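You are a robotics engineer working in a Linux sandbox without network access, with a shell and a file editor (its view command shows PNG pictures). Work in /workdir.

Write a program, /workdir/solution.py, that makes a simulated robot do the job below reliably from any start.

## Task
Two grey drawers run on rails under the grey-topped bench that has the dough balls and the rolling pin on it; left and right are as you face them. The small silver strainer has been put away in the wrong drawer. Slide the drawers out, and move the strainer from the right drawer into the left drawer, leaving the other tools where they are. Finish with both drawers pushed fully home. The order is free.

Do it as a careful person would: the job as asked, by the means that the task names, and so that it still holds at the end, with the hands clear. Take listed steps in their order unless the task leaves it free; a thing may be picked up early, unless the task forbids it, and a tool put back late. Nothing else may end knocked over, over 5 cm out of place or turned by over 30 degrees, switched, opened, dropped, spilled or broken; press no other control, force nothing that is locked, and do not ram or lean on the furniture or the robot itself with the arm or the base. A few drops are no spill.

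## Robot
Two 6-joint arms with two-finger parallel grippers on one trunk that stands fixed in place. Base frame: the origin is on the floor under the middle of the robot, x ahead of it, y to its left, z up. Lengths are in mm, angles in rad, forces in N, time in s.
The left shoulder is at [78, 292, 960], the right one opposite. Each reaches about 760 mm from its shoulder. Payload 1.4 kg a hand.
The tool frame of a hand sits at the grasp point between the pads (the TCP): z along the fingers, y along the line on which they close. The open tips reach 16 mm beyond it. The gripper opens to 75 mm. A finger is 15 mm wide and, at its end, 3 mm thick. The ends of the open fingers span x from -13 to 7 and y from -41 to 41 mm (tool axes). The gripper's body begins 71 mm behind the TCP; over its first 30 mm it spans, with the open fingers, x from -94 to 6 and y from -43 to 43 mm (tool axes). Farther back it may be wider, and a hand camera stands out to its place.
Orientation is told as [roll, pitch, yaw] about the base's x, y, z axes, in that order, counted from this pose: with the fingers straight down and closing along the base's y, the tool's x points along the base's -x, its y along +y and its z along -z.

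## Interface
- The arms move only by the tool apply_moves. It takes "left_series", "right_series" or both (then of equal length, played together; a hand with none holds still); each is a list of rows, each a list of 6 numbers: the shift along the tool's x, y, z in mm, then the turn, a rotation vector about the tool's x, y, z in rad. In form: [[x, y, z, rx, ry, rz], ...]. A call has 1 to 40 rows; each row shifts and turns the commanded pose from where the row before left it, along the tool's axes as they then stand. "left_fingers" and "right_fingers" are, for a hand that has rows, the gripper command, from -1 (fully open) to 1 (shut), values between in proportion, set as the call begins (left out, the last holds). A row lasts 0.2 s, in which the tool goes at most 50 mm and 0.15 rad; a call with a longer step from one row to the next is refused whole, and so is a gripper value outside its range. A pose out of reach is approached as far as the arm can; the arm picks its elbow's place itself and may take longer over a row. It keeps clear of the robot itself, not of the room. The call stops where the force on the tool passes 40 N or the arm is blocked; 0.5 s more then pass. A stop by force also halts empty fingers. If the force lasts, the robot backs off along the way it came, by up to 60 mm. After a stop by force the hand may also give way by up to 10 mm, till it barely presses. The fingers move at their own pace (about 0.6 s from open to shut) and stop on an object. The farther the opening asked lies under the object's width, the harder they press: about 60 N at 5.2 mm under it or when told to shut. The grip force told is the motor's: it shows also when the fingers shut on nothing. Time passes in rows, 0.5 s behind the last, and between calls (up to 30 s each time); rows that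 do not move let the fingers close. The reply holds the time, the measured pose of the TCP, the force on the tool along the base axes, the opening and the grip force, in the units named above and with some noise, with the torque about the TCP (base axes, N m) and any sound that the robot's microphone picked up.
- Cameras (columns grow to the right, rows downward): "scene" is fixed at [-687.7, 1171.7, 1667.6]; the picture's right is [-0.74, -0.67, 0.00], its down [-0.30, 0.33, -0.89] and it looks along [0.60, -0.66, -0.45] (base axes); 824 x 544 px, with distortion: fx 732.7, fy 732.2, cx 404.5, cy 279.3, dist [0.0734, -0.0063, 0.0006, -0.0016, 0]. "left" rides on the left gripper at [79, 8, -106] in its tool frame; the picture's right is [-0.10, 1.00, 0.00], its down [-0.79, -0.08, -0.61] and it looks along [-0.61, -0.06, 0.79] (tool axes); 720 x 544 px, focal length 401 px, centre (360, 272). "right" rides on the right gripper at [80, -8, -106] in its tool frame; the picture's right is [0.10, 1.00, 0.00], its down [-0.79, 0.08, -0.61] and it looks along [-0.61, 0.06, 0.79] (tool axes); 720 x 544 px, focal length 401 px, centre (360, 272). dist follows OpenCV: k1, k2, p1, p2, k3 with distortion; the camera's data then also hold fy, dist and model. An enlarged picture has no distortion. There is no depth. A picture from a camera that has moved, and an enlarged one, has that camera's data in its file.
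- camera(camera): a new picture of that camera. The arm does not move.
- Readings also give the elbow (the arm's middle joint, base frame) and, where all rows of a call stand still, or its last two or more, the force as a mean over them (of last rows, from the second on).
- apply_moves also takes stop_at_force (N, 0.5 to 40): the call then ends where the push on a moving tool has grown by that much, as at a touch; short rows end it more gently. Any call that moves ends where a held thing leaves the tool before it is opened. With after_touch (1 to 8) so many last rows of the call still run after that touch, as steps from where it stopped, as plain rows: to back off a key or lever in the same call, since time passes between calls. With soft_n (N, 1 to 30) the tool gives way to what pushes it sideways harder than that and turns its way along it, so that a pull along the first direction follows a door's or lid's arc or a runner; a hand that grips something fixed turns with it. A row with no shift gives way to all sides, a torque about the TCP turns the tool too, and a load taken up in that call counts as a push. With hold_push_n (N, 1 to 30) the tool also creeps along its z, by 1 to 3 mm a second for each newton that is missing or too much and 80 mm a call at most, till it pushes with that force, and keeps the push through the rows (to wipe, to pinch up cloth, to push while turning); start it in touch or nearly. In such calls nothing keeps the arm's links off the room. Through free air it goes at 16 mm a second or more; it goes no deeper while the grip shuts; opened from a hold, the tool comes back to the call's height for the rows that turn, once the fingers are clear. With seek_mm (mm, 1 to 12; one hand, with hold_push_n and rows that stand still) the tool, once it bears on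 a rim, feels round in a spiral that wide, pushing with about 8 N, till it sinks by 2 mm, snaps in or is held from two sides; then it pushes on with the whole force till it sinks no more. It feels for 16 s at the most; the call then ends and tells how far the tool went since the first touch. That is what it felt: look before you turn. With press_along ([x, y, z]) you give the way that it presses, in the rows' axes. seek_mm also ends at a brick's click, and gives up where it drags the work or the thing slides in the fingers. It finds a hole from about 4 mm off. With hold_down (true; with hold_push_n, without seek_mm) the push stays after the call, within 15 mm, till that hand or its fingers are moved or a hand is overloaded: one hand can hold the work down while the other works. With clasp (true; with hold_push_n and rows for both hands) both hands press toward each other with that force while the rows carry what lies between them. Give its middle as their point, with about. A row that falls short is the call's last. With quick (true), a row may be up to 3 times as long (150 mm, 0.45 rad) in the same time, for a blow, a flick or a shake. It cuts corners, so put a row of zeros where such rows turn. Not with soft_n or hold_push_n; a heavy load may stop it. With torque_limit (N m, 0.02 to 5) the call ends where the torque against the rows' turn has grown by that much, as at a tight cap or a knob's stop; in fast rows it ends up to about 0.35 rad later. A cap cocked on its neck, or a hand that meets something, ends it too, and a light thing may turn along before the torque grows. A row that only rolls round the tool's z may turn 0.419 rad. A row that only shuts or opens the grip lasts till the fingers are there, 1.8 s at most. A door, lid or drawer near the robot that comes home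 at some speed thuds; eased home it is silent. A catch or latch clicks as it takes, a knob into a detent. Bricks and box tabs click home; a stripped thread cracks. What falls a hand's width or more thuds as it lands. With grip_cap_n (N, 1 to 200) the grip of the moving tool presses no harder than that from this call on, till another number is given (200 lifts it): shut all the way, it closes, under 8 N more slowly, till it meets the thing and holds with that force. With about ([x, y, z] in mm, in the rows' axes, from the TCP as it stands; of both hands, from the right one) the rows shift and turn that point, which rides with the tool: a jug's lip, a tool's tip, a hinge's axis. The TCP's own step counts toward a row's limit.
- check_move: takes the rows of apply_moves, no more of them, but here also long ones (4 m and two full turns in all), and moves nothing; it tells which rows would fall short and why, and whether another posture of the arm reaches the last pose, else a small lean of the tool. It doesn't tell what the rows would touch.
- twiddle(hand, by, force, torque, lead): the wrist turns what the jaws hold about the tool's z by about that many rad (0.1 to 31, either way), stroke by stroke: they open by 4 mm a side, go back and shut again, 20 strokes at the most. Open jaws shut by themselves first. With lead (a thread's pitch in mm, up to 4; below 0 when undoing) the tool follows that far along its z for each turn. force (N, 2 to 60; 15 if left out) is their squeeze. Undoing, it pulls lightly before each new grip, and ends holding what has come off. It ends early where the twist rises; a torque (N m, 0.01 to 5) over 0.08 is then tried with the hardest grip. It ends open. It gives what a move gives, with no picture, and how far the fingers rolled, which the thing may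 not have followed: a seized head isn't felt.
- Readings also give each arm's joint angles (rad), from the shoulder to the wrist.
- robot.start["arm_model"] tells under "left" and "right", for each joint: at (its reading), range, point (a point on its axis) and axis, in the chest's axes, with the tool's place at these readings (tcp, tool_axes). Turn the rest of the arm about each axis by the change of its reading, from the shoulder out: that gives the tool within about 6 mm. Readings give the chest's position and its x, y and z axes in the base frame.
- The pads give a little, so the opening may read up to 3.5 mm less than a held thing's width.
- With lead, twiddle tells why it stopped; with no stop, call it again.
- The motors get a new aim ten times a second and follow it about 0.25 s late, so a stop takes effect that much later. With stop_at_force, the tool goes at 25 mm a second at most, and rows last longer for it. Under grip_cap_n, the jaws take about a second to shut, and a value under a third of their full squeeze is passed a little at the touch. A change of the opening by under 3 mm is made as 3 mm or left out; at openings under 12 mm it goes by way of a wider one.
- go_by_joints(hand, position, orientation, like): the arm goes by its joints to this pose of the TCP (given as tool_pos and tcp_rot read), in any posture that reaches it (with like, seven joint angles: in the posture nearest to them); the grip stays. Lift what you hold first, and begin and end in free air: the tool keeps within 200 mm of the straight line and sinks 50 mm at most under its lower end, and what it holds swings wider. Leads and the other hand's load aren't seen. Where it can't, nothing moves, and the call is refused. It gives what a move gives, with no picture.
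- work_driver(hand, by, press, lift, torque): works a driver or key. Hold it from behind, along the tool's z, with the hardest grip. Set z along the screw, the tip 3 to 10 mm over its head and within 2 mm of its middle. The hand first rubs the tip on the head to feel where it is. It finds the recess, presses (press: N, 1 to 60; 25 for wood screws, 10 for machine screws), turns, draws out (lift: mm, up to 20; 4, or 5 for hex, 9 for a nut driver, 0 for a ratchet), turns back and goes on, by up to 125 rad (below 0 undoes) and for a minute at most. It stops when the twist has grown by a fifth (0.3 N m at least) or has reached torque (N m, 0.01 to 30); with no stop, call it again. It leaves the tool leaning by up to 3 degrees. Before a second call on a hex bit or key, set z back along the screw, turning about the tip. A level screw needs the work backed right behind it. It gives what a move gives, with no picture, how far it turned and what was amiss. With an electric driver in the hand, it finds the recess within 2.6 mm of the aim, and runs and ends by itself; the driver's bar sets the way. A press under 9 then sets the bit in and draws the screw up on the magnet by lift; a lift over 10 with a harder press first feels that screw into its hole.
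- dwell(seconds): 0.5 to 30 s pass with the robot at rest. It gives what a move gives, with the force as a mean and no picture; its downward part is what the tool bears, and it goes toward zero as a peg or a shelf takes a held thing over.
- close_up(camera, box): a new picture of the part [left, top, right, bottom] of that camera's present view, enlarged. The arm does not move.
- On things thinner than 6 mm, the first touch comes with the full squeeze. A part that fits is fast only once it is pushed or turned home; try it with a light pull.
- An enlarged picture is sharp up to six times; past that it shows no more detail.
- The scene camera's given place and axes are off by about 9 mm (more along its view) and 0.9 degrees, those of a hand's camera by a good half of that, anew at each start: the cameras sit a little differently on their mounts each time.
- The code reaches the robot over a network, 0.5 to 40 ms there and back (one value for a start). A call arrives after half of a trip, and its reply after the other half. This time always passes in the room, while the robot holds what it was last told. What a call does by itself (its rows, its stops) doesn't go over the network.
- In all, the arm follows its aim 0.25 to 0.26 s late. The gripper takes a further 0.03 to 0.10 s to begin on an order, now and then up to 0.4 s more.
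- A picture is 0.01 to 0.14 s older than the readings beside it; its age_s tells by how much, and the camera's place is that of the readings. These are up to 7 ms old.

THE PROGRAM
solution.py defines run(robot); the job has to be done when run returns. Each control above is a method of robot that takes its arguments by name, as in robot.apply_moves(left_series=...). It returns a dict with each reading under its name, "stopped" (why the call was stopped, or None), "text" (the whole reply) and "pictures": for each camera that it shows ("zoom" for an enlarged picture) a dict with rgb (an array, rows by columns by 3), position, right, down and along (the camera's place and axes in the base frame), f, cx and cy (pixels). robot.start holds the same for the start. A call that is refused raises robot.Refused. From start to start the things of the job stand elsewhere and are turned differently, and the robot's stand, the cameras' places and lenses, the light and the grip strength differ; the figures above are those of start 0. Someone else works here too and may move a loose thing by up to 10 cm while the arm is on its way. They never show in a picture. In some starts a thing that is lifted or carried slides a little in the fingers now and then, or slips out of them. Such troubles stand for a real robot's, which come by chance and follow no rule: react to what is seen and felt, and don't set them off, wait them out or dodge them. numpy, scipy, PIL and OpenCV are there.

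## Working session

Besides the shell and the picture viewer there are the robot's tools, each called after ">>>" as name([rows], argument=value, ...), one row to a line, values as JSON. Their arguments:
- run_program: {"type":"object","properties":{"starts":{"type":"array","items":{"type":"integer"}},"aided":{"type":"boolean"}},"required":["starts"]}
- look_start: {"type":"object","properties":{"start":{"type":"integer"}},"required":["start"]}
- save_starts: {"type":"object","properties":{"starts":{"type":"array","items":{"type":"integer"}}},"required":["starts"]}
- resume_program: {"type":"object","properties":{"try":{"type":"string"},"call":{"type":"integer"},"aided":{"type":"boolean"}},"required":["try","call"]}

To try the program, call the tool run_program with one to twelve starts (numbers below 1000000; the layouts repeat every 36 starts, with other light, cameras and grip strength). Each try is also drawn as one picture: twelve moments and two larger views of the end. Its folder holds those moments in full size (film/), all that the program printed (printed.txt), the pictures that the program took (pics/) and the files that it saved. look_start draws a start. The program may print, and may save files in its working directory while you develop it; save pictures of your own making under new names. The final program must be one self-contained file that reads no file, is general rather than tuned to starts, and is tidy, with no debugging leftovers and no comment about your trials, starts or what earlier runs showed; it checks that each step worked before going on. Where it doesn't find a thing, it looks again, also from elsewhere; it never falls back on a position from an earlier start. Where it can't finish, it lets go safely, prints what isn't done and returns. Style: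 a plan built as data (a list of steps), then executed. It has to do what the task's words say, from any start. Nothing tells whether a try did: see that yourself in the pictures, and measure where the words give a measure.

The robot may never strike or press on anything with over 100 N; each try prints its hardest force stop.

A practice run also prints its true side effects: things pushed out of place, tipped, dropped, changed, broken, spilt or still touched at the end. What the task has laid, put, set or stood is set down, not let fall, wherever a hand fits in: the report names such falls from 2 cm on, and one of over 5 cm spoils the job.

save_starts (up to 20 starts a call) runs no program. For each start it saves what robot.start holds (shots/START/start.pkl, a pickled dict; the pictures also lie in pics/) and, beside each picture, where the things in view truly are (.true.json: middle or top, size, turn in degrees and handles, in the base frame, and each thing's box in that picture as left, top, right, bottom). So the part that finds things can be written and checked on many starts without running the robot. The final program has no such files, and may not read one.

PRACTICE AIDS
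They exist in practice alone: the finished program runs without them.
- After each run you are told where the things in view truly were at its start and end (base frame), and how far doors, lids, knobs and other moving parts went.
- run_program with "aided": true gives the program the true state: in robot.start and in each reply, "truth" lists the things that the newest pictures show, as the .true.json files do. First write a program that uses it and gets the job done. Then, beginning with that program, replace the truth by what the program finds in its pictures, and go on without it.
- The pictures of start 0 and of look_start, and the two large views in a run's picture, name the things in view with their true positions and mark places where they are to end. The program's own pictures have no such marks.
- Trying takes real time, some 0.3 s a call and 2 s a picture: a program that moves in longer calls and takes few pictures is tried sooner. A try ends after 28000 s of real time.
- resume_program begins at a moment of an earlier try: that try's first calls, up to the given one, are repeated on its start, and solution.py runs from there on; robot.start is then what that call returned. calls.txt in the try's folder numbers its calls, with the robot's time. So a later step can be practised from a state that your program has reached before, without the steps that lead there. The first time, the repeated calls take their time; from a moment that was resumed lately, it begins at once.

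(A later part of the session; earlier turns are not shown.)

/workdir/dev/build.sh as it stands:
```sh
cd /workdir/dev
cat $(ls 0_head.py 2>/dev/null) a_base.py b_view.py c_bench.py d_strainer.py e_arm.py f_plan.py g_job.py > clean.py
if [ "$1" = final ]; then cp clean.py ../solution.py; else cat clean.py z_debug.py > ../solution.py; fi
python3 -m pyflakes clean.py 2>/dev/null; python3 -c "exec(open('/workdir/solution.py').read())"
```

View /workdir/pics/a.png

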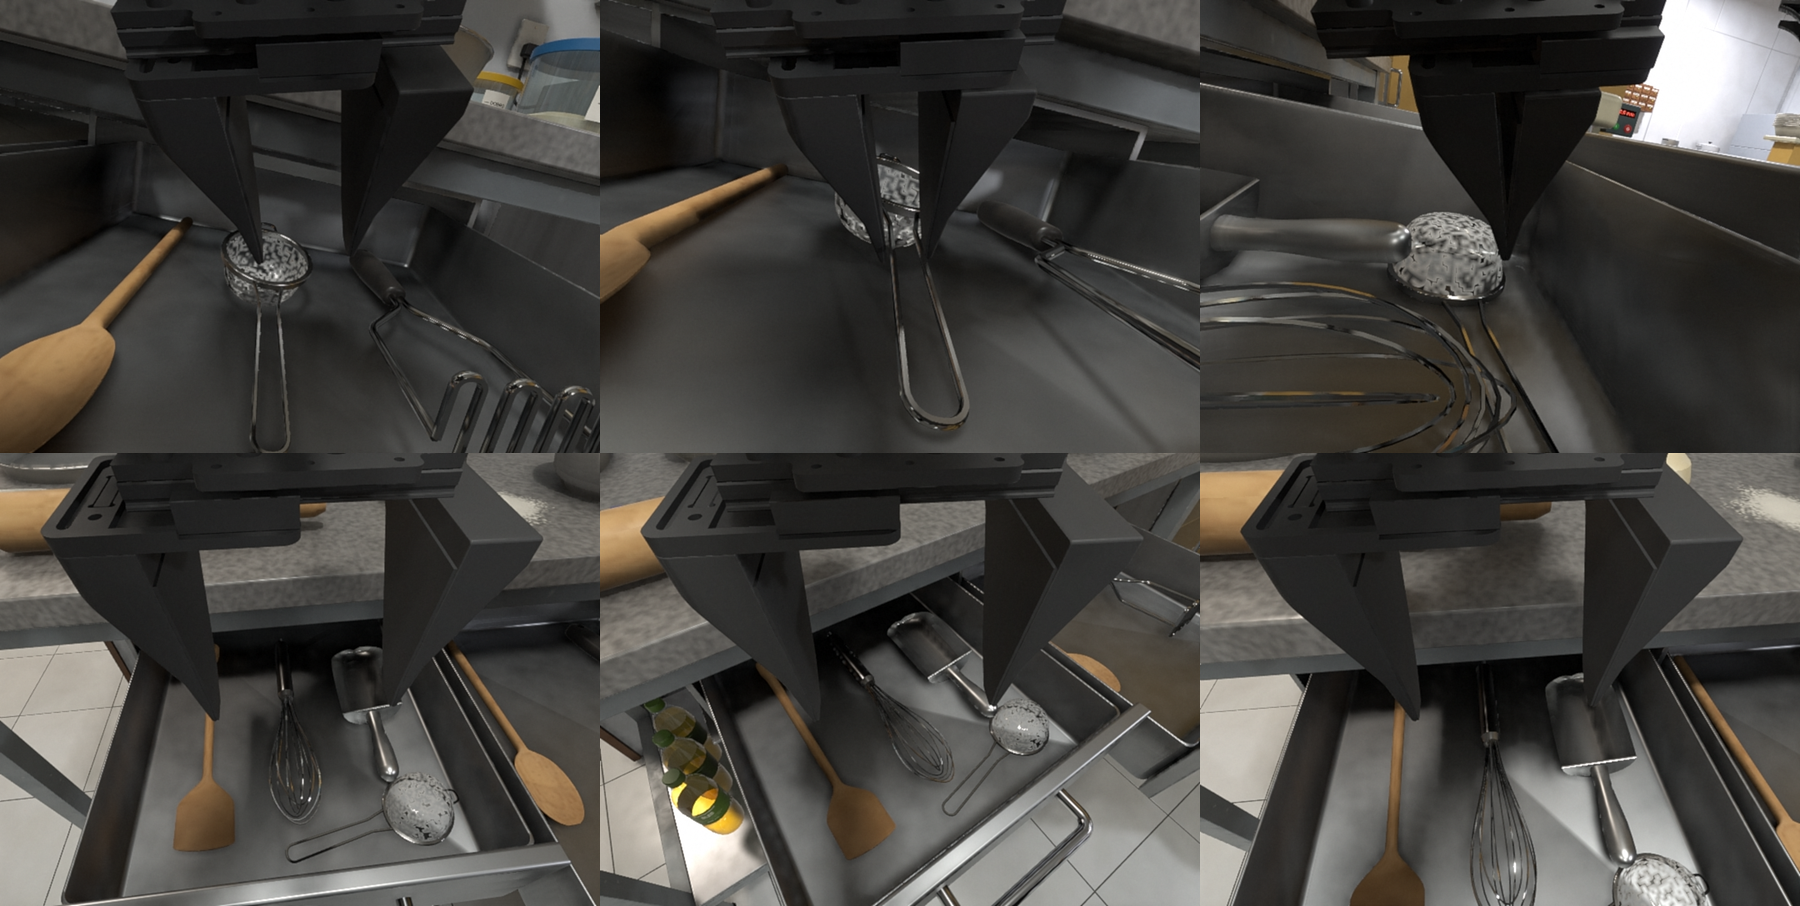

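```bash
cd /workdir/runs && sed -n 181,200p 011_start74/log.txt | cut -c1-200; grep -E "^(STRAINER)" 011_start74/log.txt | cut -c1-200; sed -n 245,257p 011_start95/log.txt | cut -c1-200; grep -E "^(STROKE|DRAG)" 011_start95/log.txt | cut -c1-200; sed -n 277,345p 011_start95/log.txt | cut -c1-130; ls 011_start95/film; grep -n "30[3-9]\.[0-9]" 011_start95/calls.txt | cut -c1-200
```

```text
  l 206.0 2 [-155.5  126.4  784.1] lag [1.8 2.8 3.4] [ 0.8 -0.1 -0.2] F [0.2 0.2 2.1] op 16.3 33.2
  l 206.9 2 [-156.1  126.6  775.7] lag [1.2 2.7 3.1] [ 0.8  0.1 -0.2] F [-1.7 -1.1  1.7] op 16.3 32.3
  l 207.8 2 [-155.4  125.9  768.7] lag [2.1 2.9 4.1] [ 0.8 -0.1 -0.2] F [-0.3 -0.2  1.6] op 16.3 32.6
  follow miss [ 0.5 -0.4  0.9]
  l 209.5 0 [-156.2  124.9  756.6] lag [ 0.2 -0.3  0.2] [-0.   0.  -0.1] F [1.3 1.4 0.3] op 0.0 42.3
TROUBLE in run_rows the left arm was stopped: stopped in row 2 (left hand): the held thing left the tool; the commanded pose is now the measured one
TROUBLE in command the left arm was stopped: stopped in row 2 (left hand): the held thing left the tool; the commanded pose is now the measured one
TROUBLE in follow the left arm was stopped: stopped in row 2 (left hand): the held thing left the tool; the commanded pose is now the measured one
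  l 210.8 4 [-156.3  125.   756.6] lag [ 0.1 -0.3  0.2] [-0.   0.  -0.1] F [0.8 0.7 0.1] op 0.0 41.8
HAND 27 0.0 [260.9, 320.0] [400.0, 335.0, 699.0] -33.0 166 [654.0, 743.0]
  l 211.5 0 [-156.3  125.   756.6] lag [0. 0. 0.] [0. 0. 0.] F [ 1.3  0.7 -0.4] op 0.0 42.0
  l 213.1 4 [-156.2  125.2  756.6] lag [-0.1  0.2  0. ] [0. 0. 0.] F [0.5 0.1 0.5] op 25.8 0.1
HAND 28 25.8 [260.9, 320.0] [400.0, 335.0, 699.0] -33.0 166 [654.0, 743.0]
  l 214.0 2 [-160.   126.7  771.1] lag [-3.9 -1.4 -5.1] [-0.2  0.7  0. ] F [ 2.2  1.4 -3.2] op 25.8 0.1
  l 215.1 3 [-157.2  125.3  794.3] lag [-3.2 -1.4 -4.5] [-0.2  0.7  0. ] F [ 1.9  1.9 -2.9] op 25.8 0.2
  l 216.2 3 [-156.5  125.8  813.7] lag [-3.5 -0.9 -5.5] [-0.3  0.9  0.1] F [-1.2 -1.6 -1.9] op 25.8 0.0
  l 217.3 3 [-155.6  124.9  834.3] lag [-2.6 -0.8 -5.4] [-0.2  0.8  0.1] F [ 0.  -0.9 -2.2] op 25.8 0.1
  follow miss [ 0.6 -0.3 -0.5]
  l 218.4 0 [-155.6  125.1  834. ] lag [-0.1  0.1 -0.3] [-0.1  0.1  0.1] F [-1.2 -1.3  0.9] op 25.8 0.2
  l 222.9 19 [-171.7  180.   951.2] lag [-0.1 -0.1 -0.9] [-0.1  0.2 -0.2] F [ 1.5  0.5 -0.3] op 25.8 0.1
STRAINER [15, 16, 17, 18] [ 73.5 150.6 730.2] -23 [13.3 -0.5 55.7] [0.5 0.3] 0.29 0.33 1.8s
STRAINER [19, 20, 21, 22] [  -9.7 -168.6  730.6] 5 [13.6 -0.5 55.7] [ 0.9 -0.2] 0.67 0.67 1.7s
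STRAINER [29, 30, 31, 32] [-150.1   65.8  727.2] -80 [11.4 19.2 52.8] [-2. -0.] 0.46 0.57 1.8s
STRAINER [33, 34, 35, 36] [  66.9 -113.5  730.2] 126 [13.5  0.8 55.7] [ 0.5 -0.4] 0.33 0.36 1.7s
STRAINER [42, 43, 44, 45] [-161.6   70.3  728.4] -87 [12.8 -0.  55.9] [-1.3 -0.3] 0.48 0.61 1.9s
STRAINER [46, 47, 48, 49] [  64.8 -119.6  729.2] -153 [12.8 -0.3 55.8] [-0.5  0.3] 0.32 0.39 1.9s
STRAINER [56, 57, 58, 59] [-175.3   87.   728.5] -88 [ 12.1 -16.3  53.6] [-0.9 -0.3] 0.42 0.63 1.9s
STRAINER [60, 61, 62, 63] [  63.8 -113.8  729.6] 120 [13.1 -0.1 55.8] [-0.2 -0. ] 0.33 0.35 1.7s
STRAINER [69, 70, 71, 72] [-174.4   95.   729.3] -85 [ 12.2 -15.3  53.9] [-0.1  0.3] 0.40 0.56 1.7s
STRAINER [73, 74, 75, 76] [  62.8 -120.5  730.2] 131 [13.7  0.1 55.6] [ 0.5 -0.8] 0.32 0.35 1.7s
STRAINER [82, 83, 84, 85] [ 68.7 220.5 730. ] 145 [13.3  0.  55.7] [0.2 0. ] 0.32 0.39 1.8s
STRAINER [86, 87, 88, 89] [  62.9 -121.3  729.3] -152 [13.  -0.4 55.8] [-0.4  0.1] 0.32 0.39 1.8s
STRAINER [82, 83, 84, 85] [-173.6   85.2  709. ] -80 [  4.  -18.2 -54.2] [-1.6 -0.3] 0.44 0.76 1.8s
STRAINER [82, 83, 84, 85] [-171.8   85.4  711.4] -79 [  5.5   9.7 -56.2] [ 1.2 -0.6] 0.44 0.73 1.7s
STRAINER [82, 83, 84, 85] [ 67.4 220.8 730.8] 145 [13.1  0.1 55.8] [1.1 1.3] 0.32 0.39 1.7s
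STRAINER [82, 83, 84, 85] [-177.1   91.8  742.7] 159 [18.4  0.6 54.3] [13.2  0.2] 0.28 0.40 1.6s
STRAINER [82, 83, 84, 85] [ 45.  156.5 763.7] -23 [26.3 -1.5 50.9] [34.8  1.7] 0.28 0.31 1.6s
STRAINER [82, 83, 84, 85] [ 36.3 161.4 781.2] -117 [22.   0.7 52.9] [51.9 29.9] 0.29 0.34 1.6s
STRAINER [86, 87, 88, 89] [ 89.5 -49.  709.2] 124 [  4.5  -0.7 -57.1] [-0.9  0.5] 0.33 0.43 1.6s
STRAINER [86, 87, 88, 89] [  82.8 -118.3  710.2] 118 [  5.2  -0.9 -57.1] [ 0.2 -0. ] 0.33 0.37 1.6s
STRAINER [86, 87, 88, 89] [  57.2 -115.1  735.9] 123 [15.5 -0.  55.2] [6.2 0.4] 0.31 0.32 1.7s
STRAINER [86, 87, 88, 89] [  42.4 -101.7  750.7] 131 [21.6  0.1 53.1] [21.4  0.5] 0.28 0.28 1.6s
STRAINER [86, 87, 88, 89] [  24.8 -126.1  762.5] -142 [15.  -0.1 55.3] [32.8 28.4] 0.26 0.28 1.6s
STRAINER [86, 87, 88, 89] [ -48.8 -362.5  780.5] 62 [33.7 -0.1 46.3] [52.4  0.5] 0.26 0.27 1.7s
STRAINER [91, 92, 93, 94] [ 68.6 221.  729.9] 147 [13.  -0.6 55.8] [0.1 0.5] 0.30 0.38 1.7s
STRAINER [95, 96, 97, 98] [  62.7 -120.4  729.6] -151 [13.  -0.7 55.8] [-0.2  0.2] 0.32 0.39 1.7s
STRAINER [91, 92, 93, 94] [105.  160.3 708.2] -15 [  3.9  -5.  -56.9] [-1.9  0.5] 0.32 0.36 1.6s
STRAINER [91, 92, 93, 94] [-173.3   88.   710.9] -80 [  4.9   3.2 -57. ] [0.9 1. ] 0.38 0.62 1.8s
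STRAINER [91, 92, 93, 94] [ 65.9 222.3 733.7] 144 [14.5 -0.9 55.4] [4.1 0.7] 0.30 0.37 1.7s
STRAINER [91, 92, 93, 94] [ 49.8 159.7 757.3] 111 [ 24.  -10.4  51. ] [28.4  0.2] 0.33 0.37 1.7s
STRAINER [91, 92, 93, 94] [ 45.1 217.  754.1] -142 [22.6  1.6 52.6] [25.   1.2] 0.24 0.31 1.8s
STRAINER [91, 92, 93, 94] [ 39.5 174.7 778.7] -131 [11.2  0.  56.2] [48.9 53.9] 0.31 0.40 1.7s
STRAINER [95, 96, 97, 98] [ 88.7 -45.3 708.6] -145 [  4.5  -0.1 -57.1] [-1.5  0.1] 0.31 0.47 1.6s
STRAINER [95, 96, 97, 98] [  84.  -120.8  710.7] -146 [  5.4   1.5 -57. ] [ 0.6 -0.2] 0.33 0.44 1.7s
STRAINER [95, 96, 97, 98] [  51.1 -114.3  736.6] 135 [15.8  0.2 55.1] [7.  0.4] 0.30 0.32 1.7s
STRAINER [95, 96, 97, 98] [  40.8 -103.7  749.4] 129 [21.1 -0.6 53.3] [20.1  0.4] 0.29 0.29 1.7s
STRAINER [95, 96, 97, 98] [  29.7 -106.2  760.5] 128 [19.5 -0.5 53.9] [31.1 15.4] 0.28 0.28 1.7s
STRAINER [95, 96, 97, 98] [ -57.5 -363.   779.7] 62 [33.7 -0.6 46.3] [51.6 -0.3] 0.25 0.26 1.7s
  l 277.0 7 [-84.  180.1 919.3] lag [-0.5  0.1  2. ] [-0.1 -0.4 -0. ] F [-8.2  0.3 -1.6] op 74.4 0.0
LOOK 31 left good [0, 0, 145] 0.97 corr [-3.5  3.4 -1.2] [-0.9 -0.  -0.2] off [ 1.   1.6 -0.1] slides [261. 264.] [259.5, 262.5] [442.0, 349.0, 721.0] 179.0 18 [688.0, 755.0]
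  l 277.9 0 [-87.  183.7 918.6] lag [0.5 0.2 0.5] [-0.1 -0.1 -0. ] F [-1.2  0.6  0.3] op 74.4 0.0
  l 280.0 7 [-171.2  107.8  953.9] lag [ 4.1 -0.8 -1.6] [-0.2  0.3 -0.2] F [8.4 0.4 1.4] op 74.4 0.0
LOOK 32 left good [85, 0, 126] 0.92 corr [2.6 3.6 1.1] [-0.5 -1.   0.1] off [-1.6 -2.  -1.2] slides [262.1 264. ] [259.5, 262.5] [442.0, 349.0, 721.0] 179.0 18 [688.0, 755.0]
STRAINER [29, 30, 31, 32] [-125.5  244.1  730. ] -176 [13.2 -1.  55.7] [0.3 0.1] 0.60 0.68 1.7s
STROKE left 0.0 ('left', array([-90.,  10.,   0.]), 87.36047510425448) 0.7s
  l 283.3 0 [-169.6  111.2  954.2] lag [-1.  -0.2 -0.8] [-0.   0.2  0. ] F [-1.9  0.5 -2.4] op 74.4 0.0
  l 289.3 26 [-270.   179.8  811.5] lag [ 2.5 -0.2  3.4] [-0.  -0.7  0.4] F [0.  0.2 0.8] op 74.4 0.1
LOOK 33 left good [63, 3, 3] 0.80 corr [-1.6 -0.7  1.1] [ 0.1  0.6 -0.2] off [ 0.1 -1.3 -2.3] slides [266.1 264. ] [259.5, 262.5] [442.0, 349.0, 721.0] 179.0 18 [688.0, 755.0]
  l 292.0 4 [-273.3  180.   811.1] lag [0.8 0.7 1.9] [ 0.1 -0.3 -0. ] F [-1.1  0.   1.2] op 29.4 0.0
  l 292.9 2 [-271.5  179.1  800.3] lag [ 2.5 -0.2  2.5] [ 0.4 -0.2  0.1] F [-0.9 -1.   3.9] op 29.4 0.0
  l 293.8 2 [-272.6  179.5  788.6] lag [ 2.2 -0.4  2.4] [ 0.1 -0.1  0.3] F [-0.3 -0.9  1.8] op 29.4 0.1
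STROKE right 320.0 ('right', array([90., 35.,  0.]), 60.0) 0.9s
DRAG (array([-1., -0., -0.]), np.float64(58.3061080775749)) {'to_stop': False} stopped False [ -57.7 -176.8  750.3]
STROKE right 320.0 ('right', array([90., 10.,  0.]), 280.1060885470792) 0.7s
DRAG (array([-1., -0., -0.]), np.float64(219.87245831949696)) {'to_stop': False} stopped True [-269.2 -177.4  749.4]
STROKE right 320.0 None 0.2s
STROKE left 320.0 ('left', array([-90.,  35.,   0.]), 60.0) 0.8s
DRAG (array([-1., -0., -0.]), np.float64(56.107140822223734)) {'to_stop': False} stopped False [-57.3 176.1 751.3]
STROKE left 320.0 ('left', array([-90.,   5.,   0.]), 281.26190682420565) 0.7s
DRAG (array([-1., -0., -0.]), np.float64(219.35564323577006)) {'to_stop': False} stopped False [-266.2  171.3  750.9]
STROKE left 320.0 None 0.2s
STROKE left 0.0 ('left', array([-90.,  10.,   0.]), 87.36047510425448) 0.7s
DRAG (array([1., 0., 0.]), np.float64(178.69491568676364)) {'to_stop': False} stopped True [-91.3 186.2 743.9]
STROKE left 0.0 ('left', array([-90.,  45.,   0.]), 0.0) 0.3s
DRAG (array([1., 0., 0.]), np.float64(89.912851516898)) {'to_stop': True} stopped True [ -1.8 181.5 750. ]
STROKE right 0.0 ('right', array([90., 15.,  0.]), 78.21537765641918) 0.7s
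DRAG (array([1., 0., 0.]), np.float64(190.1218894687652)) {'to_stop': False} stopped False [ -80.8 -183.7  748.3]
STROKE right 0.0 ('right', array([90., 45.,  0.]), 0.0) 0.3s
DRAG (array([1., 0., 0.]), np.float64(81.48691092592527)) {'to_stop': True} stopped True [   0.7 -180.6  750.7]
  l 317.4 11 [-131.4  179.1  792.2] lag [ 2.3 -0.9  0.8] [-0.4 -0.2 -0.3] F [1.7 0.6 0.1] op 24.0 0.0 EXTRA ['hardest press of bas
LOOK 35 left good [58, 0, 44] 0.69 corr [ 1.   1.4 -8.3] [ 0.5  0.9 -0.5] off [-0.9 -2.6  6. ] slides [ 89.9 264. ] [84.8, 262.5] 
  l 319.2 4 [-131.5  180.9  782.9] lag [ 1.2 -0.5 -0.2] [-0.3 -0.1 -0.2] F [1.2 0.3 1.3] op 30.0 0.1 EXTRA ['hardest press of base
  l 320.1 2 [-128.1  181.   779.9] lag [-2.   0.1 -0.4] [ 0.1  0.1 -0.1] F [-2.   0.3  2.7] op 30.0 0.1 EXTRA ['hardest press of b
  l 321.1 2 [-119.   179.6  778.6] lag [-1.5 -0.6  1. ] [ 0.1  0.  -0. ] F [-0.9  0.8  3.9] op 30.0 0.0 EXTRA ['hardest press of b
  l 322.1 2 [-112.4  181.   770. ] lag [-2.5  0.6  0.3] [0.1 0.2 0.2] F [-0.2 -0.1  4.3] op 30.0 0.0 EXTRA ['hardest press of base
  l 323.0 2 [-104.3  180.4  763.4] lag [-2.3  0.6  0.6] [0.1 0.2 0.3] F [-1.6 -1.1  2.7] op 30.0 0.1 EXTRA ['hardest press of base
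  l 324.0 2 [-97.3 179.9 756.5] lag [-2.5  0.3  0.9] [0.1 0.1 0.2] F [-1.1 -0.5  3.2] op 30.0 0.1 EXTRA ['hardest press of base, t
  l 324.9 2 [-90.1 179.5 748.9] lag [-2.6 -0.1  0.7] [0.2 0.2 0.2] F [-2.2 -0.5  4.3] op 30.0 0.0 EXTRA ['hardest press of base, t
  follow miss [-0.2 -0.5 -0.1]
  l 326.4 4 [-88.4 179.4 750.3] lag [-0.9 -0.2  2.1] [-0.3 -0.3  0.6] F [-1.6 -1.3  3.7] op 11.4 53.5 EXTRA ['hardest press of bas
  l 328.4 7 [-30.2 180.9 749.8] lag [-12.6   1.4   1.6] [0.1 1.  1.1] F [-15.1   0.   11.9] op 11.4 53.8 EXTRA ['hardest press of 
  l 329.3 2 [-18.9 181.4 750. ] lag [-13.    1.8   1.8] [0.3 1.1 1.3] F [-14.   -0.8  12.3] op 11.4 53.7 EXTRA ['hardest press of 
  l 331.1 6 [-14.2 181.2 750. ] lag [-13.3   1.6   1.8] [0.3 1.3 1.2] F [-15.1  -0.5  10.6] op 11.4 53.9 EXTRA ['hardest press of 
  l 332.8 6 [ -9.7 181.4 750. ] lag [-13.8   1.8   1.8] [0.4 1.3 1.3] F [-14.6  -1.8  11.7] op 11.4 53.8 EXTRA ['hardest press of 
  l 334.6 6 [ -5.3 181.7 750. ] lag [-14.4   2.2   1.8] [0.4 1.5 1.3] F [-14.6  -1.1  11.1] op 11.4 54.0 EXTRA ['hardest press of 
  l 336.3 6 [ -1.6 181.4 749.9] lag [-15.7   1.9   1.7] [0.5 1.8 1.4] F [-18.6  -1.4  14.7] op 11.4 54.0 EXTRA ['hardest press of 
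  l 338.0 6 [ -1.3 181.6 749. ] lag [-20.4   2.1   0.8] [1.  2.9 1.8] F [-22.7  -1.4  17.8] op 11.4 54.2 EXTRA ['hardest press of 
  l 339.8 6 [ -0.9 181.9 748.5] lag [-25.    2.4   0.3] [1.2 4.  2.1] F [-24.2  -2.3  21.1] op 11.4 54.2 EXTRA ['hardest press of 
  l 340.6 0 [ -1.8 181.5 750. ] lag [-0.9 -0.4  1.5] [0.2 0.1 0.3] F [-2.6 -0.5  2.7] op 11.4 53.7 EXTRA ['hardest press of base, 
DRAG (array([1., 0., 0.]), np.float64(89.912851516898)) {'to_stop': True} stopped True [ -1.8 181.5 750. ]
  l 342.1 4 [ -1.6 181.2 749.9] lag [-0.7 -0.7  1.4] [ 0.3  0.1 -0. ] F [-1.1 -0.3  1.2] op 24.3 0.0 EXTRA ['hardest press of base
  l 344.4 9 [-39.3 178.4 792.5] lag [ 1.6  0.1 -2.6] [-0.2  0.1 -0.4] F [ 4.3 -0.6 -2.6] op 24.3 0.1 EXTRA ['hardest press of base
LOOK 36 left good [54, 0, 18] 0.64 corr [-5.5 -2.2  8.5] [ 0.2 -0.2 -0. ] off [ 4.6 -0.4 -2.5] slides [ -4.3 264. ] [-0.0, 262.5] 
STROKE right 0.0 ('right', array([90., 15.,  0.]), 78.21537765641918) 0.7s
  l 346.0 0 [-44.9 176.9 800.3] lag [-0.1  0.7 -0.7] [-0.   0.1 -0. ] F [-2.8  0.9  2. ] op 24.3 0.1 EXTRA ['hardest press of base
  l 350.5 19 [-260.3  331.8 1031.7] lag [-0.1 -0.2 -0.8] [ 0.6 -0.  -0.7] F [ 1.6 -1.7 -0.2] op 24.3 0.0 EXTRA ['hardest press of 
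  r 351.2 0 [-252.9 -533.9 1028. ] lag [ 0.6 -1.  -0.9] [0.1 0.2 0. ] F [ 2.5 -1.8  1.9] op 75.0 0.0 EXTRA ['hardest press of base
  r 357.0 25 [-280.8 -182.   807.6] lag [-1.3 -2.   0.6] [ 0.3  0.4 -0.4] F [-1.4 -4.9  1.6] op 75.0 0.1 EXTRA ['hardest press of 
LOOK 37 right good [0, 44, 11] 0.70 corr [ 0.  -0.1 -2.5] [ 0.7  1.1 -0.1] off [-0.1  4.9  1.4] slides [ -4.3 268.3] [-0.0, 262.5]
  r 358.7 4 [-280.5 -181.3  804.6] lag [-1.  -1.2  0.1] [ 0.2  0.4 -0.1] F [-0.9 -2.8  0.9] op 30.3 0.0 EXTRA ['hardest press of b
  r 359.6 2 [-278.6 -178.   799. ] lag [-0.1  1.4  3. ] [ 0.2 -0.3 -0.1] F [ 0.1 -0.4  1.1] op 30.3 0.1 EXTRA ['hardest press of b
  r 360.6 2 [-278.  -177.7  789.4] lag [0.2 2.6 3.5] [ 0.2 -0.5  0.1] F [-2.1 -1.1  2.1] op 30.3 0.0 EXTRA ['hardest press of base
  r 361.5 2 [-276.2 -178.1  779. ] lag [-0.2  3.6  3.8] [ 0.4 -0.5  0. ] F [-1.2 -0.1  2.2] op 30.3 0.1 EXTRA ['hardest press of b
  r 362.4 2 [-273.6 -179.8  769.8] lag [-0.2  3.   4.9] [ 0.2 -0.5  0. ] F [-1.  -1.1  2.5] op 30.3 0.0 EXTRA ['hardest press of b
  r 363.4 2 [-271.  -180.6  757.9] lag [-0.3  2.4  3.5] [ 0.2 -0.5  0.1] F [-0.5  0.4  0.3] op 30.3 0.1 EXTRA ['hardest press of b
  r 364.3 2 [-269.3 -181.2  748.3] lag [-1.3  1.4  3.1] [-0.  -0.4  0. ] F [-2.  -0.8  2.2] op 30.3 0.0 EXTRA ['hardest press of b
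  follow miss [-1.  -1.2 -0.7]
  r 365.9 4 [-267.3 -181.3  748.7] lag [0.7 1.3 3.5] [-0.1 -0.9 -0.1] F [-2.  -1.9  2.7] op 12.0 54.4 EXTRA ['hardest press of bas
  r 370.0 18 [-142.  -184.4  747.4] lag [-44.1  -1.7   2.2] [-1.2  8.3 -0.2] F [-13.4  -2.1   6.8] op 11.7 53.9 EXTRA ['hardest pr
  r 371.5 5 [-101.3 -184.7  747.4] lag [-48.2  -1.9   2.2] [-1.7  9.2 -0.2] F [-15.2  -2.4   8.9] op 11.7 53.7 EXTRA ['hardest pre
  r 373.9 9 [ -78.8 -184.9  747.4] lag [-49.8  -2.1   2.2] [-2.   9.5 -0.2] F [-16.8  -5.1   8.8] op 11.7 54.0 EXTRA ['hardest pre
  r 374.7 0 [ -80.8 -183.7  748.3] lag [-2.   1.2  0.9] [ 0.2  0.3 -0. ] F [ 4.6  6.  -0.6] op 11.7 54.0 EXTRA ['hardest press of 
DRAG (array([1., 0., 0.]), np.float64(190.1218894687652)) {'to_stop': False} stopped False [ -80.8 -183.7  748.3]
  r 376.6 4 [ -81.3 -183.2  748.1] lag [-2.5  1.7  0.7] [0.1 0.4 0.1] F [-0.6 -0.2 -0.1] op 23.7 0.2 EXTRA ['hardest press of base
  r 379.0 9 [ -89.3 -184.4  798.2] lag [-2.6 -3.4 -9.6] [-0.5  0.7 -0. ] F [ 4.8  2.  -3.6] op 23.7 0.1 EXTRA ['hardest press of b
LOOK 38 right good [0, 45, 6] 0.78 corr [-2.2  4.8  5.7] [-0.8 -0.6 -0.3] off [ 2.   0.1 -4.3] slides [-4.3 85.3] [-0.0, 79.4]
STROKE right 0.0 ('right', array([90., 45.,  0.]), 0.0) 0.3s
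  r 380.1 0 [ -91.7 -180.1  804.2] lag [-0.2 -0.5  0.3] [-0.1  0.2 -0. ] F [-0.5 -2.1 -0.2] op 23.7 0.0 EXTRA ['hardest press of b
  r 382.9 10 [-127.3 -180.3  792.1] lag [ 0.5 -0.3  0.7] [ 0.5  0.1 -0.3] F [0.9 1.9 0.8] op 23.7 0.1 EXTRA ['hardest press of bas
LOOK 39 right good [1, 45, 41] 0.55 corr [ 2.   1.2 -2.7] [ 0.2  1.  -0.5] off [ 0.1 -1.1 -1.7] slides [-4.3 81.5] [-0.0, 79.4]
  r 384.6 4 [-125.7 -178.8  789.6] lag [0.1 0.  0.8] [ 0.4  0.2 -0.3] F [0.3 0.3 0.4] op 29.7 0.0 EXTRA ['hardest press of base, t
  r 385.6 2 [-120.1 -181.3  785.5] lag [-2.3 -1.9  2.8] [-0.3 -0.  -0.1] F [-2.8 -1.6  2. ] op 29.7 0.0 EXTRA ['hardest press of b
  r 386.5 2 [-109.9 -179.2  777.7] lag [-1.5 -0.4  2.4] [-0.1 -0.  -0.1] F [-1.2 -0.6  1.8] op 29.7 0.1 EXTRA ['hardest press of b
  r 387.4 2 [-103.3 -180.2  770.8] lag [-2.  -0.9  2.8] [-0.1  0.1 -0.1] F [-4.3 -2.8  3.9] op 29.7 0.1 EXTRA ['hardest press of b
  r 388.4 2 [ -96.4 -180.4  762.4] lag [-2.6 -1.1  1.8] [-0.1  0.1 -0.1] F [-2.7 -1.6  1.8] op 29.7 0.1 EXTRA ['hardest press of b
  r 389.3 2 [ -88.3 -179.9  756.4] lag [-2.  -0.9  2.4] [-0.1  0.1 -0.1] F [-3.3 -4.2  3.8] op 29.7 0.1 EXTRA ['hardest press of b
  r 390.3 2 [ -81.1 -180.2  749.1] lag [-1.7 -1.2  2.3] [-0.1  0.1 -0.1] F [-2.  -1.3  2.9] op 29.7 0.0 EXTRA ['hardest press of b
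  follow miss [ 0.4 -0.2  0.1]
  r 391.8 4 [ -79.9 -179.9  749.5] lag [-0.5 -0.9  2.7] [-0.2 -0.2 -0.2] F [-1.7 -1.1  3.4] op 11.4 53.9 EXTRA ['hardest press of 
  r 393.7 7 [ -32.3 -181.   749.5] lag [-14.4  -1.9   2.7] [-1.4  1.3 -1.1] F [-14.1  -4.6   8.2] op 11.4 53.7 EXTRA ['hardest pre
  r 394.7 2 [ -18.6 -180.8  749.4] lag [-14.6  -1.7   2.6] [-1.6  1.5 -1.1] F [-13.   -4.2   8.3] op 11.4 53.5 EXTRA ['hardest pre
  r 396.4 6 [ -14.4 -181.   749.6] lag [-15.4  -1.9   2.8] [-1.7  1.5 -1.2] F [-13.3  -4.7   8.5] op 11.4 53.6 EXTRA ['hardest pre
  r 398.2 6 [  -9.3 -181.1  749.6] lag [-15.3  -2.    2.8] [-1.7  1.5 -1.2] F [-14.4  -4.7  10. ] op 11.4 54.0 EXTRA ['hardest pre
  r 399.9 6 [  -4.1 -181.3  749.4] lag [-15.1  -2.2   2.6] [-1.7  1.6 -1.2] F [-13.6  -4.3   9.3] op 11.4 54.3 EXTRA ['hardest pre
  r 401.7 6 [   1.3 -181.1  749.7] lag [-14.7  -2.    2.9] [-1.7  1.6 -1.2] F [-13.7  -4.1   9.2] op 11.4 53.5 EXTRA ['hardest pre
  r 403.4 6 [   1.6 -181.3  749.4] lag [-19.4  -2.2   2.6] [-1.9  2.4 -1.3] F [-16.4  -5.3   9.6] op 11.4 54.5 EXTRA ['hardest pre
  r 405.1 6 [   1.8 -181.4  749.2] lag [-24.2  -2.3   2.4] [-2.3  3.2 -1.6] F [-19.2  -5.2  12.6] op 11.4 54.1 EXTRA ['hardest pre
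  r 405.9 0 [   0.7 -180.6  750.7] lag [-1.1  0.8  1.5] [-0.1 -0.1 -0.2] F [1.2 2.8 0.1] op 11.4 54.1 EXTRA ['hardest press of bas
00_0s.png
01_21s.png
02_45s.png
03_70s.png
04_93s.png
05_117s.png
06_140s.png
07_180s.png
08_225s.png
09_278s.png
10_344s.png
11_415s.png
382:382 304.8 s apply_moves
383:383 304.8 s check_move
384:384 306.6 s apply_moves
385:385 306.6 s check_move
386:386 307.5 s apply_moves
387:387 307.5 s check_move
388:388 308.8 s apply_moves
389:389 309.5 s go_by_joints
```

```bash
cd /workdir/runs && grep -l "leant\|hardest press" 011*/log.txt; grep -c "thud" 011*/log.txt | tr '\n' ' '; for s in 72 75 84; do echo == $s; grep -n -B14 -A3 "^TROUBLE in \(follow\|stroke\)" 011_start$s/log.txt | cut -c1-170 | head -48; done
```

```text
011_start95/log.txt
011_start103/log.txt:1 011_start72/log.txt:1 011_start73/log.txt:0 011_start74/log.txt:0 011_start75/log.txt:1 011_start76/log.txt:1 011_start79/log.txt:2 011_start84/log.txt:1 011_start92/log.txt:1 011_start93/log.txt:1 011_start95/log.txt:0 011_start97/log.txt:1 == 72
== 75
== 84
```

```bash
cd /workdir/runs && for s in 72 75 84; do echo == $s; grep -n -B5 -A2 "SHORT" 011_start$s/log.txt | cut -c1-150 | head -30; grep -E "^(STROKE|DRAG)" 011_start$s/log.txt | cut -c1-150; done; grep -h -B1 thud 011*/log.txt | cut -c1-150
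```

```text
== 72
245-LOOK 32 left good [87, 0, 86] 0.84 corr [ 2.8  1.6 -0.5] [-0.8 -0.4  0.3] off [-1.9 -3.6 -1.5] slides [311.7 313.2] [309.2, 312.6] [510.0, 287.0, 
246-STRAINER [29, 30, 31, 32] [-17.6 235.2 732.5] -1 [14.3  0.3 55.5] [2.8 0.1] 0.59 0.68 1.7s
247-STROKE left 0.0 ('left', array([-90.,  15.,   0.]), 107.15061383353259) 0.8s
248-  l 288.5 0 [-221.   120.7  952.2] lag [ 0.1  0.3 -0.2] [0. 0. 0.] F [-0.1  0.2  1.2] op 74.7 0.0
249-  l 294.6 27 [-321.8  180.8  819.4] lag [ 0.8 -0.5  2.8] [-0.4  0.2  0.3] F [1.3 0.5 2. ] op 74.7 0.0
250:  SHORT
251-STROKE left 0.0 ('left', array([90., 10.,  0.]), 107.15061383353259) 0.9s
252-  l 296.3 0 [-321.6  181.2  819.1] lag [ 0.2  0.4 -0.3] [ 0.  -0.   0.1] F [ 0.1 -0.4 -0.1] op 74.7 0.0
STROKE right 320.0 ('right', array([90., 35.,  0.]), 70.0) 1.0s
DRAG (array([-1., -0., -0.]), np.float64(70.34395356208692)) {'to_stop': False} stopped False [ -67.9 -176.5  749.9]
STROKE right 320.0 ('right', array([90., 10.,  0.]), 320.0) 0.7s
DRAG (array([-1., -0., -0.]), np.float64(247.06152696011617)) {'to_stop': False} stopped False [-316.3 -178.1  748.7]
STROKE right 320.0 None 0.0s
STROKE left 320.0 ('left', array([-90.,  35.,   0.]), 60.0) 0.9s
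DRAG (array([-1., -0., -0.]), np.float64(67.0417413327373)) {'to_stop': False} stopped False [-55.3 175.9 751.7]
STROKE left 320.0 ('left', array([-90.,  10.,   0.]), 320.0) 0.8s
DRAG (array([-1., -0., -0.]), np.float64(256.19558842018614)) {'to_stop': False} stopped True [-307.5  176.2  748.1]
STROKE left 320.0 None 0.1s
STROKE left 0.0 ('left', array([-90.,  15.,   0.]), 107.15061383353259) 0.8s
STROKE left 0.0 ('left', array([90., 10.,  0.]), 107.15061383353259) 0.9s
DRAG (array([1., 0., 0.]), np.float64(214.0989727806762)) {'to_stop': False} stopped False [-104.8  181.   749.1]
STROKE left 0.0 ('left', array([-90.,  45.,   0.]), 0.0) 0.3s
DRAG (array([1., 0., 0.]), np.float64(89.39188301499549)) {'to_stop': True} stopped True [  2.7 181.3 751.4]
STROKE right 0.0 ('right', array([90., 15.,  0.]), 117.4406196395951) 0.9s
DRAG (array([1., 0., 0.]), np.float64(196.41999586259553)) {'to_stop': False} stopped False [-120.3 -181.3  747.8]
STROKE right 0.0 ('right', array([90., 45.,  0.]), 0.0) 0.4s
DRAG (array([1., 0., 0.]), np.float64(122.92164647560459)) {'to_stop': True} stopped True [   1.7 -179.9  751.5]
== 75
352-LOOK 54 left good [82, 0, 105] 0.81 corr [ 1.5  2.2 -1.6] [-0.5 -0.2  0.2] off [-0.9 -2.6  0.3] slides [315.  316.9] [314.8, 317.4] [427.0, 178.0,
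353-STRAINER [51, 52, 53, 54] [-190.6  133.7  730.1] 173 [ 3.5 -0.2 57.2] [ 0.2 24.1] 0.67 0.73 1.7s
354-STROKE left 0.0 ('left', array([-90.,  15.,   0.]), 98.42514909180824) 0.8s
355-  l 429.9 0 [-225.2  121.8  950. ] lag [ 0.   0.2 -0.2] [0. 0. 0.] F [ 0.5 -0.1 -1. ] op 75.1 0.1
356-  l 436.1 27 [-324.   179.9  818.6] lag [ 1.4 -1.6  1.5] [-0.4 -0.1  0.5] F [0.4 0.  2.3] op 75.1 0.0
357:  SHORT
358-STROKE left 0.0 ('left', array([90., 10.,  0.]), 98.42514909180824) 0.8s
359-  l 437.6 0 [-324.   180.1  818.6] lag [0.  0.2 0. ] [-0.1  0.1  0.1] F [ 0.7 -0.1 -0.1] op 75.1 0.0
STROKE right 320.0 ('right', array([90., 35.,  0.]), 60.0) 0.9s
DRAG (array([-1., -0., -0.]), np.float64(59.845487198677404)) {'to_stop': False} stopped False [ -56.7 -177.4  750.5]
STROKE right 320.0 ('right', array([90., 10.,  0.]), 320.0) 0.8s
DRAG (array([-1., -0., -0.]), np.float64(262.4943003546589)) {'to_stop': False} stopped False [-317.1 -177.1  749.9]
STROKE right 320.0 None 0.0s
STROKE left 320.0 ('left', array([-90.,  35.,   0.]), 60.0) 0.9s
DRAG (array([-1., -0., -0.]), np.float64(63.62464189755286)) {'to_stop': False} stopped False [-58.9 178.  749.6]
STROKE left 320.0 ('left', array([-90.,  10.,   0.]), 320.0) 0.7s
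DRAG (array([-1., -0., -0.]), np.float64(254.6664948303508)) {'to_stop': False} stopped False [-318.8  176.1  748.2]
STROKE left 320.0 None 0.0s
STROKE left 0.0 ('left', array([-90.,  15.,   0.]), 98.42514909180824) 0.8s
STROKE left 0.0 ('left', array([90., 10.,  0.]), 98.42514909180824) 0.8s
DRAG (array([1., 0., 0.]), np.float64(216.91982904876966)) {'to_stop': False} stopped False [-101.9  178.2  746. ]
STROKE left 0.0 ('left', array([-90.,  45.,   0.]), 0.0) 0.3s
DRAG (array([1., 0., 0.]), np.float64(98.45710053746457)) {'to_stop': True} stopped True [ -2.2 180.  748.6]
STROKE right 0.0 ('right', array([90., 15.,  0.]), 99.02404156483189) 0.8s
DRAG (array([1., 0., 0.]), np.float64(220.30553074204457)) {'to_stop': False} stopped False [-100.3 -182.2  747.9]
STROKE right 0.0 ('right', array([90., 45.,  0.]), 0.0) 0.3s
DRAG (array([1., 0., 0.]), np.float64(102.97458700508639)) {'to_stop': True} stopped True [   0.8 -178.9  750.6]
== 84
97-  l 115.1 2 [-82.6 179.4 749.1] lag [ 2.5 -1.   4.9] [ 0.1 -0.6 -0.1] F [0.6 0.3 3.1] op 30.4 0.0
98-  follow miss [ 0.5 -0.6  0.1]
99-  l 116.6 4 [-79.  179.5 749.6] lag [ 6.1 -0.9  5.4] [ 0.1 -1.6  0.4] F [ 0.4 -0.3  1.5] op 11.7 52.9
100-  l 120.9 19 [-226.4  176.6  748.5] lag [46.  -3.8  4.3] [-0.6 -9.5  0.4] F [ 12.9   3.9 -10.3] op 11.3 53.1
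101-  l 122.0 3 [-260.   176.8  748.9] lag [42.3 -3.6  4.7] [-0.2 -8.9  0.4] F [ 14.    2.2 -11.4] op 11.3 53.2
102:  SHORT
103-  l 122.8 0 [-257.   178.1  749.1] lag [3.  1.3 0.2] [ 0.3 -0.7  0.2] F [-1.   2.3 -0.3] op 11.3 53.3
104-DRAG (array([-1., -0., -0.]), np.float64(207.28129647830548)) {'to_stop': False} stopped False [-257.   178.1  749.1]
--
294-STROKE right 0.0 ('right', array([90., 15.,  0.]), 78.9712057335648) 0.7s
295-  l 337.5 0 [-36.6 178.4 791.9] lag [ 0.2  0.6 -0.6] [0. 0. 0.] F [0.8 0.5 0.5] op 24.6 0.0
296-  l 342.2 20 [-255.2  329.1 1031.2] lag [-0.9 -0.6  0.6] [ 0.6 -0.1 -0.6] F [-3.4 -2.3 -3.3] op 24.6 0.2
297-  r 343.0 0 [-251.9 -533.6 1030.6] lag [ 1.3 -1.1  0.7] [-0.2  0.   0.1] F [ 1.9 -1.4  1.5] op 74.9 0.0
298-  r 348.5 24 [-277.3 -192.   818.8] lag [-0.8 -1.2  1. ] [ 0.3  0.4 -0.3] F [-0.7 -0.8  0.8] op 74.9 0.2
299:  SHORT
300-STROKE right 0.0 ('right', array([90., 15., 20.]), 49.35700358347802) 0.7s
301-  r 350.0 0 [-277.3 -192.3  818.9] lag [ 0.  -0.3  0.1] [-0.  -0.  -0.1] F [-0.3 -0.6 -0.4] op 74.9 0.1
302-  r 351.7 5 [-280.6 -198.   807.4] lag [-0.5  0.4  0.1] [-0.5 -0.  -0.2] F [ 2.5  3.9 -0.9] op 74.9 0.0
303:  SHORT
304-STROKE right 0.0 ('left', array([-90.,  15., -10.]), 157.9424114671296) 0.7s
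305-  r 353.1 0 [-280.7 -197.8  807.3] lag [-0.1  0.2 -0.1] [-0.1 -0.1  0. ] F [-0.3  1.  -0.7] op 74.9 0.0
STROKE right 320.0 ('right', array([90., 35.,  0.]), 60.0) 1.0s
DRAG (array([-1., -0., -0.]), np.float64(58.56244087366285)) {'to_stop': False} stopped False [ -57.1 -173.8  750.2]
STROKE right 320.0 ('right', array([90., 10.,  0.]), 280.2199616028495) 0.7s
DRAG (array([-1., -0., -0.]), np.float64(223.86074961779315)) {'to_stop': False} stopped True [-266.9 -176.2  748.4]
STROKE right 320.0 None 0.2s
STROKE left 320.0 ('left', array([-90.,  35.,   0.]), 80.0) 0.8s
DRAG (array([-1., -0., -0.]), np.float64(80.20648332622892)) {'to_stop': False} stopped False [-78.6 178.9 748.5]
STROKE left 320.0 ('left', array([-90.,   5.,   0.]), 290.4081633708438) 0.6s
DRAG (array([-1., -0., -0.]), np.float64(207.28129647830548)) {'to_stop': False} stopped False [-257.   178.1  749.1]
STROKE left 320.0 None 0.2s
STROKE left 0.0 ('left', array([-90.,  15.,   0.]), 86.69588449473736) 0.7s
DRAG (array([1., 0., 0.]), np.float64(172.95110912035204)) {'to_stop': False} stopped False [-89.6 181.4 747.6]
STROKE left 0.0 ('left', array([-90.,  45.,   0.]), 0.0) 0.3s
DRAG (array([1., 0., 0.]), np.float64(91.587922190302)) {'to_stop': True} stopped True [  0.2 180.9 750.9]
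STROKE right 0.0 ('right', array([90., 15.,  0.]), 78.9712057335648) 0.7s
STROKE right 0.0 ('right', array([90., 15., 20.]), 49.35700358347802) 0.7s
STROKE right 0.0 ('left', array([-90.,  15., -10.]), 157.9424114671296) 0.7s
DRAG (array([1., 0., 0.]), np.float64(108.66893130586914)) {'to_stop': False} stopped False [-159.2 -178.   747.2]
STROKE right 0.0 ('right', array([90., 45.,  0.]), 0.0) 0.5s
DRAG (array([1., 0., 0.]), np.float64(163.21276593029646)) {'to_stop': True} stopped True [   1.4 -181.8  751. ]
  l 380.6 5 [ -2.  181.3 752.3] lag [-12.6   1.8   5.2] [1.6 2.  1.6] F [-14.3   1.7   8.5] op 12.1 54.7
  l 382.1 5 [  0.  181.4 752. ] lag [-15.6   1.9   4.9] [1.8 2.7 1.8] F [-18.    2.3  10.5] op 12.1 54.7 EXTRA ['heard: thud']
--
  r 422.1 6 [  -3.  -180.2  750.3] lag [-13.4  -1.1   3. ] [-1.6  1.7 -0.9] F [-14.8  -2.9   8. ] op 11.5 60.3
  r 423.9 6 [   1.9 -180.1  750.6] lag [-13.5  -0.9   3.3] [-1.8  1.7 -0.9] F [-14.4  -3.3   8.4] op 11.5 60.0 EXTRA ['heard: thud']
--
  l 494.2 5 [ -4.  180.  748.4] lag [-13.5   0.1   1. ] [0.8 2.1 1.3] F [-13.1   0.    8.5] op 11.3 55.3
  l 495.7 5 [ -1.9 180.2 748.1] lag [-16.4   0.3   0.7] [1.  2.8 1.4] F [-16.8   1.5  10.9] op 11.3 54.4 EXTRA ['heard: thud']
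--
  l 331.8 5 [ -5.8 179.4 749.2] lag [-13.1   0.7   1.6] [0.2 1.1 1.7] F [-13.5   0.    9.2] op 11.8 50.9
  l 333.4 5 [ -0.8 179.3 749.2] lag [-13.1   0.6   1.6] [0.3 1.3 1.7] F [-14.3   0.7   9.9] op 11.8 51.3 EXTRA ['heard: thud']
--
  l 310.9 6 [ -3.1 180.9 749. ] lag [-11.6   1.7   1.5] [0.7 2.3 1.4] F [-13.6   2.2   6.8] op 11.4 54.2
  l 312.7 6 [  0.7 181.  748.8] lag [-12.8   1.8   1.3] [0.7 2.3 1.4] F [-14.3   1.9   8.1] op 11.4 54.0 EXTRA ['heard: thud']
--
  r 377.0 6 [  -1.5 -176.8  753.2] lag [-16.9   2.5   6. ] [-1.5  1.4 -2.5] F [-16.9  -2.2   8.1] op 11.8 54.0
  r 378.8 6 [   1.8 -177.   753.3] lag [-18.6   2.3   6.1] [-1.7  1.8 -2.5] F [-21.6  -3.6  10.2] op 11.8 54.1 EXTRA ['heard: thud']
--
  l 326.1 6 [ -3.4 180.8 750.5] lag [-12.1   0.4   1.6] [0.1 1.5 1.2] F [-13.5  -0.6  10.5] op 11.3 52.8
  l 327.9 6 [  0.6 181.1 750.6] lag [-13.1   0.7   1.7] [0.1 1.6 1.2] F [-14.8  -0.5  10.2] op 11.3 53.0 EXTRA ['heard: thud']
--
  l 272.6 5 [ -3.8 184.9 750.5] lag [-21.1   6.3   3. ] [2.9 4.7 2.7] F [-17.1   3.4   8.7] op 11.5 53.8
  l 274.1 5 [  1.5 184.9 750.5] lag [-20.8   6.3   3. ] [3.  4.7 2.7] F [-17.9   3.8   9.5] op 11.5 54.0 EXTRA ['heard: thud']
--
  l 292.4 6 [ -3.5 181.1 751. ] lag [-12.5   1.4   3.2] [1.1 1.8 1.6] F [-13.9   0.7   8.8] op 11.7 49.7
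  l 294.2 6 [  2.2 181.  751. ] lag [-11.8   1.3   3.2] [1.1 1.8 1.6] F [-14.    1.    8.9] op 11.7 49.9 EXTRA ['heard: thud']
--
  r 341.9 6 [   0.2 -179.1  749. ] lag [-16.1   0.2   1.8] [-1.7  3.2 -1.8] F [-18.3  -2.9   8.7] op 11.2 49.8
  r 343.6 6 [   3.1 -179.1  749.1] lag [-18.2   0.2   1.9] [-1.8  3.4 -1.9] F [-17.5  -1.5   9.1] op 11.2 50.0 EXTRA ['heard: thud']
```

```bash
cd /workdir && cat > solution.py <<'EOF'
def run(robot):
    print({k: v for k, v in robot.start.items() if k.startswith('left_')})
    r = robot.camera(camera="scene")
    p = r["pictures"]["scene"]
    import numpy as np
    d = np.array([470, 280, 900]) - np.array(p["position"])
    u = p["cx"] + p["f"] * (d @ p["right"]) / (d @ p["along"]); v = p["cy"] + p["f"] * (d @ p["down"]) / (d @ p["along"])
    robot.close_up(camera="scene", box=[int(u - 130), int(v - 100), int(u + 130), int(v + 100)])
    robot.camera(camera="left")
EOF
```

```text
(no output)
```

>>> resume_program(try="011_start95", call=386)

```text
start 95: the program ran to its end; ended at 308 s after 3 calls; force stops 0; side effects: shaping case drawer1 is still touched; picture: runs/012_start95/film.png
truly, at the start (base frame, mm): right shaping bench drawer middle [690.0, -80.0, 723.0], slid to 0.0 (shut 0.0, open 320.0); left shaping bench drawer middle [690.0, 280.0, 723.0], slid to 0.0 (shut 0.0, open 320.0); rolling pin middle [640.0, 430.0, 908.0], turned -90.0 degrees; flour bowl middle [700.0, -180.0, 915.0], turned -180.0 degrees; dough ball middle [720.0, 100.0, 899.0]; dough in a tub middle [750.0, -450.0, 907.0], turned 180.0 degrees; dough tub middle [750.0, -450.0, 944.0], turned -90.0 degrees; dough tub lid middle [750.0, -450.0, 1003.0], turned -90.0 degrees; pastry brush middle [770.0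, 500.0, 886.0], turned -100.0 degrees; wooden spatula middle [772.0, 380.0, 702.0], turned -178.0 degrees; flour scoop middle [772.0, 180.0, 717.0], turned 179.0 degrees; whisk middle [772.0, 280.0, 723.0], turned 179.0 degrees; dough ball middle [830.0, 200.0, 899.0]
truly, at the end (base frame, mm): right shaping bench drawer middle [427.0, -80.0, 723.0], slid to 262.5 (shut 0.0, open 320.0); left shaping bench drawer middle [603.0, 280.0, 723.0], slid to 86.9 (shut 0.0, open 320.0); tea strainer middle [614.0, 349.0, 721.0], turned 179.0 degrees; left shaping bench drawer inside top [685.0, 280.0, 696.0], turned -90.0 degrees; flour scoop middle [685.0, 180.0, 717.0], turned 179.0 degrees; whisk middle [685.0, 280.0, 723.0], turned 179.0 degrees; wooden spoon middle [551.0, 20.0, 704.0], turned -178.0 degrees; rolling pin middle [640.0, 430.0, 908.0], turned -90.0 degrees; dough ball middle [720.0, 100.0, 899.0]; pastry brush middle [770.0, 500.0, 886.0], turned -100.0 degrees; dough ball middle [830.0, 200.0, 899.0]
truly, parts that move: right shaping bench drawer slides from 0 (shut) to 320 (open) mm: 0 at the start, 0 to 262.5 on the way, 262.5 at the end; left shaping bench drawer slides from 0 (shut) to 320 (open) mm: 0 at the start, 0 to 259.5 on the way, 86.9 at the end
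{'left_tool_pos': [436.6, 282.6, 740.7], 'left_tcp_rot': [-0.005, -0.026, -1.519], 'left_wrist_force': [-25.9, 2.5, 6.6], 'left_torque': [0.4, 1.19, 0.04], 'left_opening': 10.8, 'left_grip_force': 53.8, 'left_joint angles': [0.148, 0.745, 0.0, 1.815, 0.579, 1.545, -1.37], 'left_elbow': [257.0, 270.8, 1153.9]}
```

```bash
cd /workdir/dev && sh build.sh && ls ../runs/012_start95 ../runs/012_start95/pics
```

```text
../runs/012_start95:
calls.txt
film
film.png
pics
printed.txt
solution.py

../runs/012_start95/pics:
424_scene.json
424_scene.png
425_zoom.json
425_zoom.png
426_left.json
426_left.png
```

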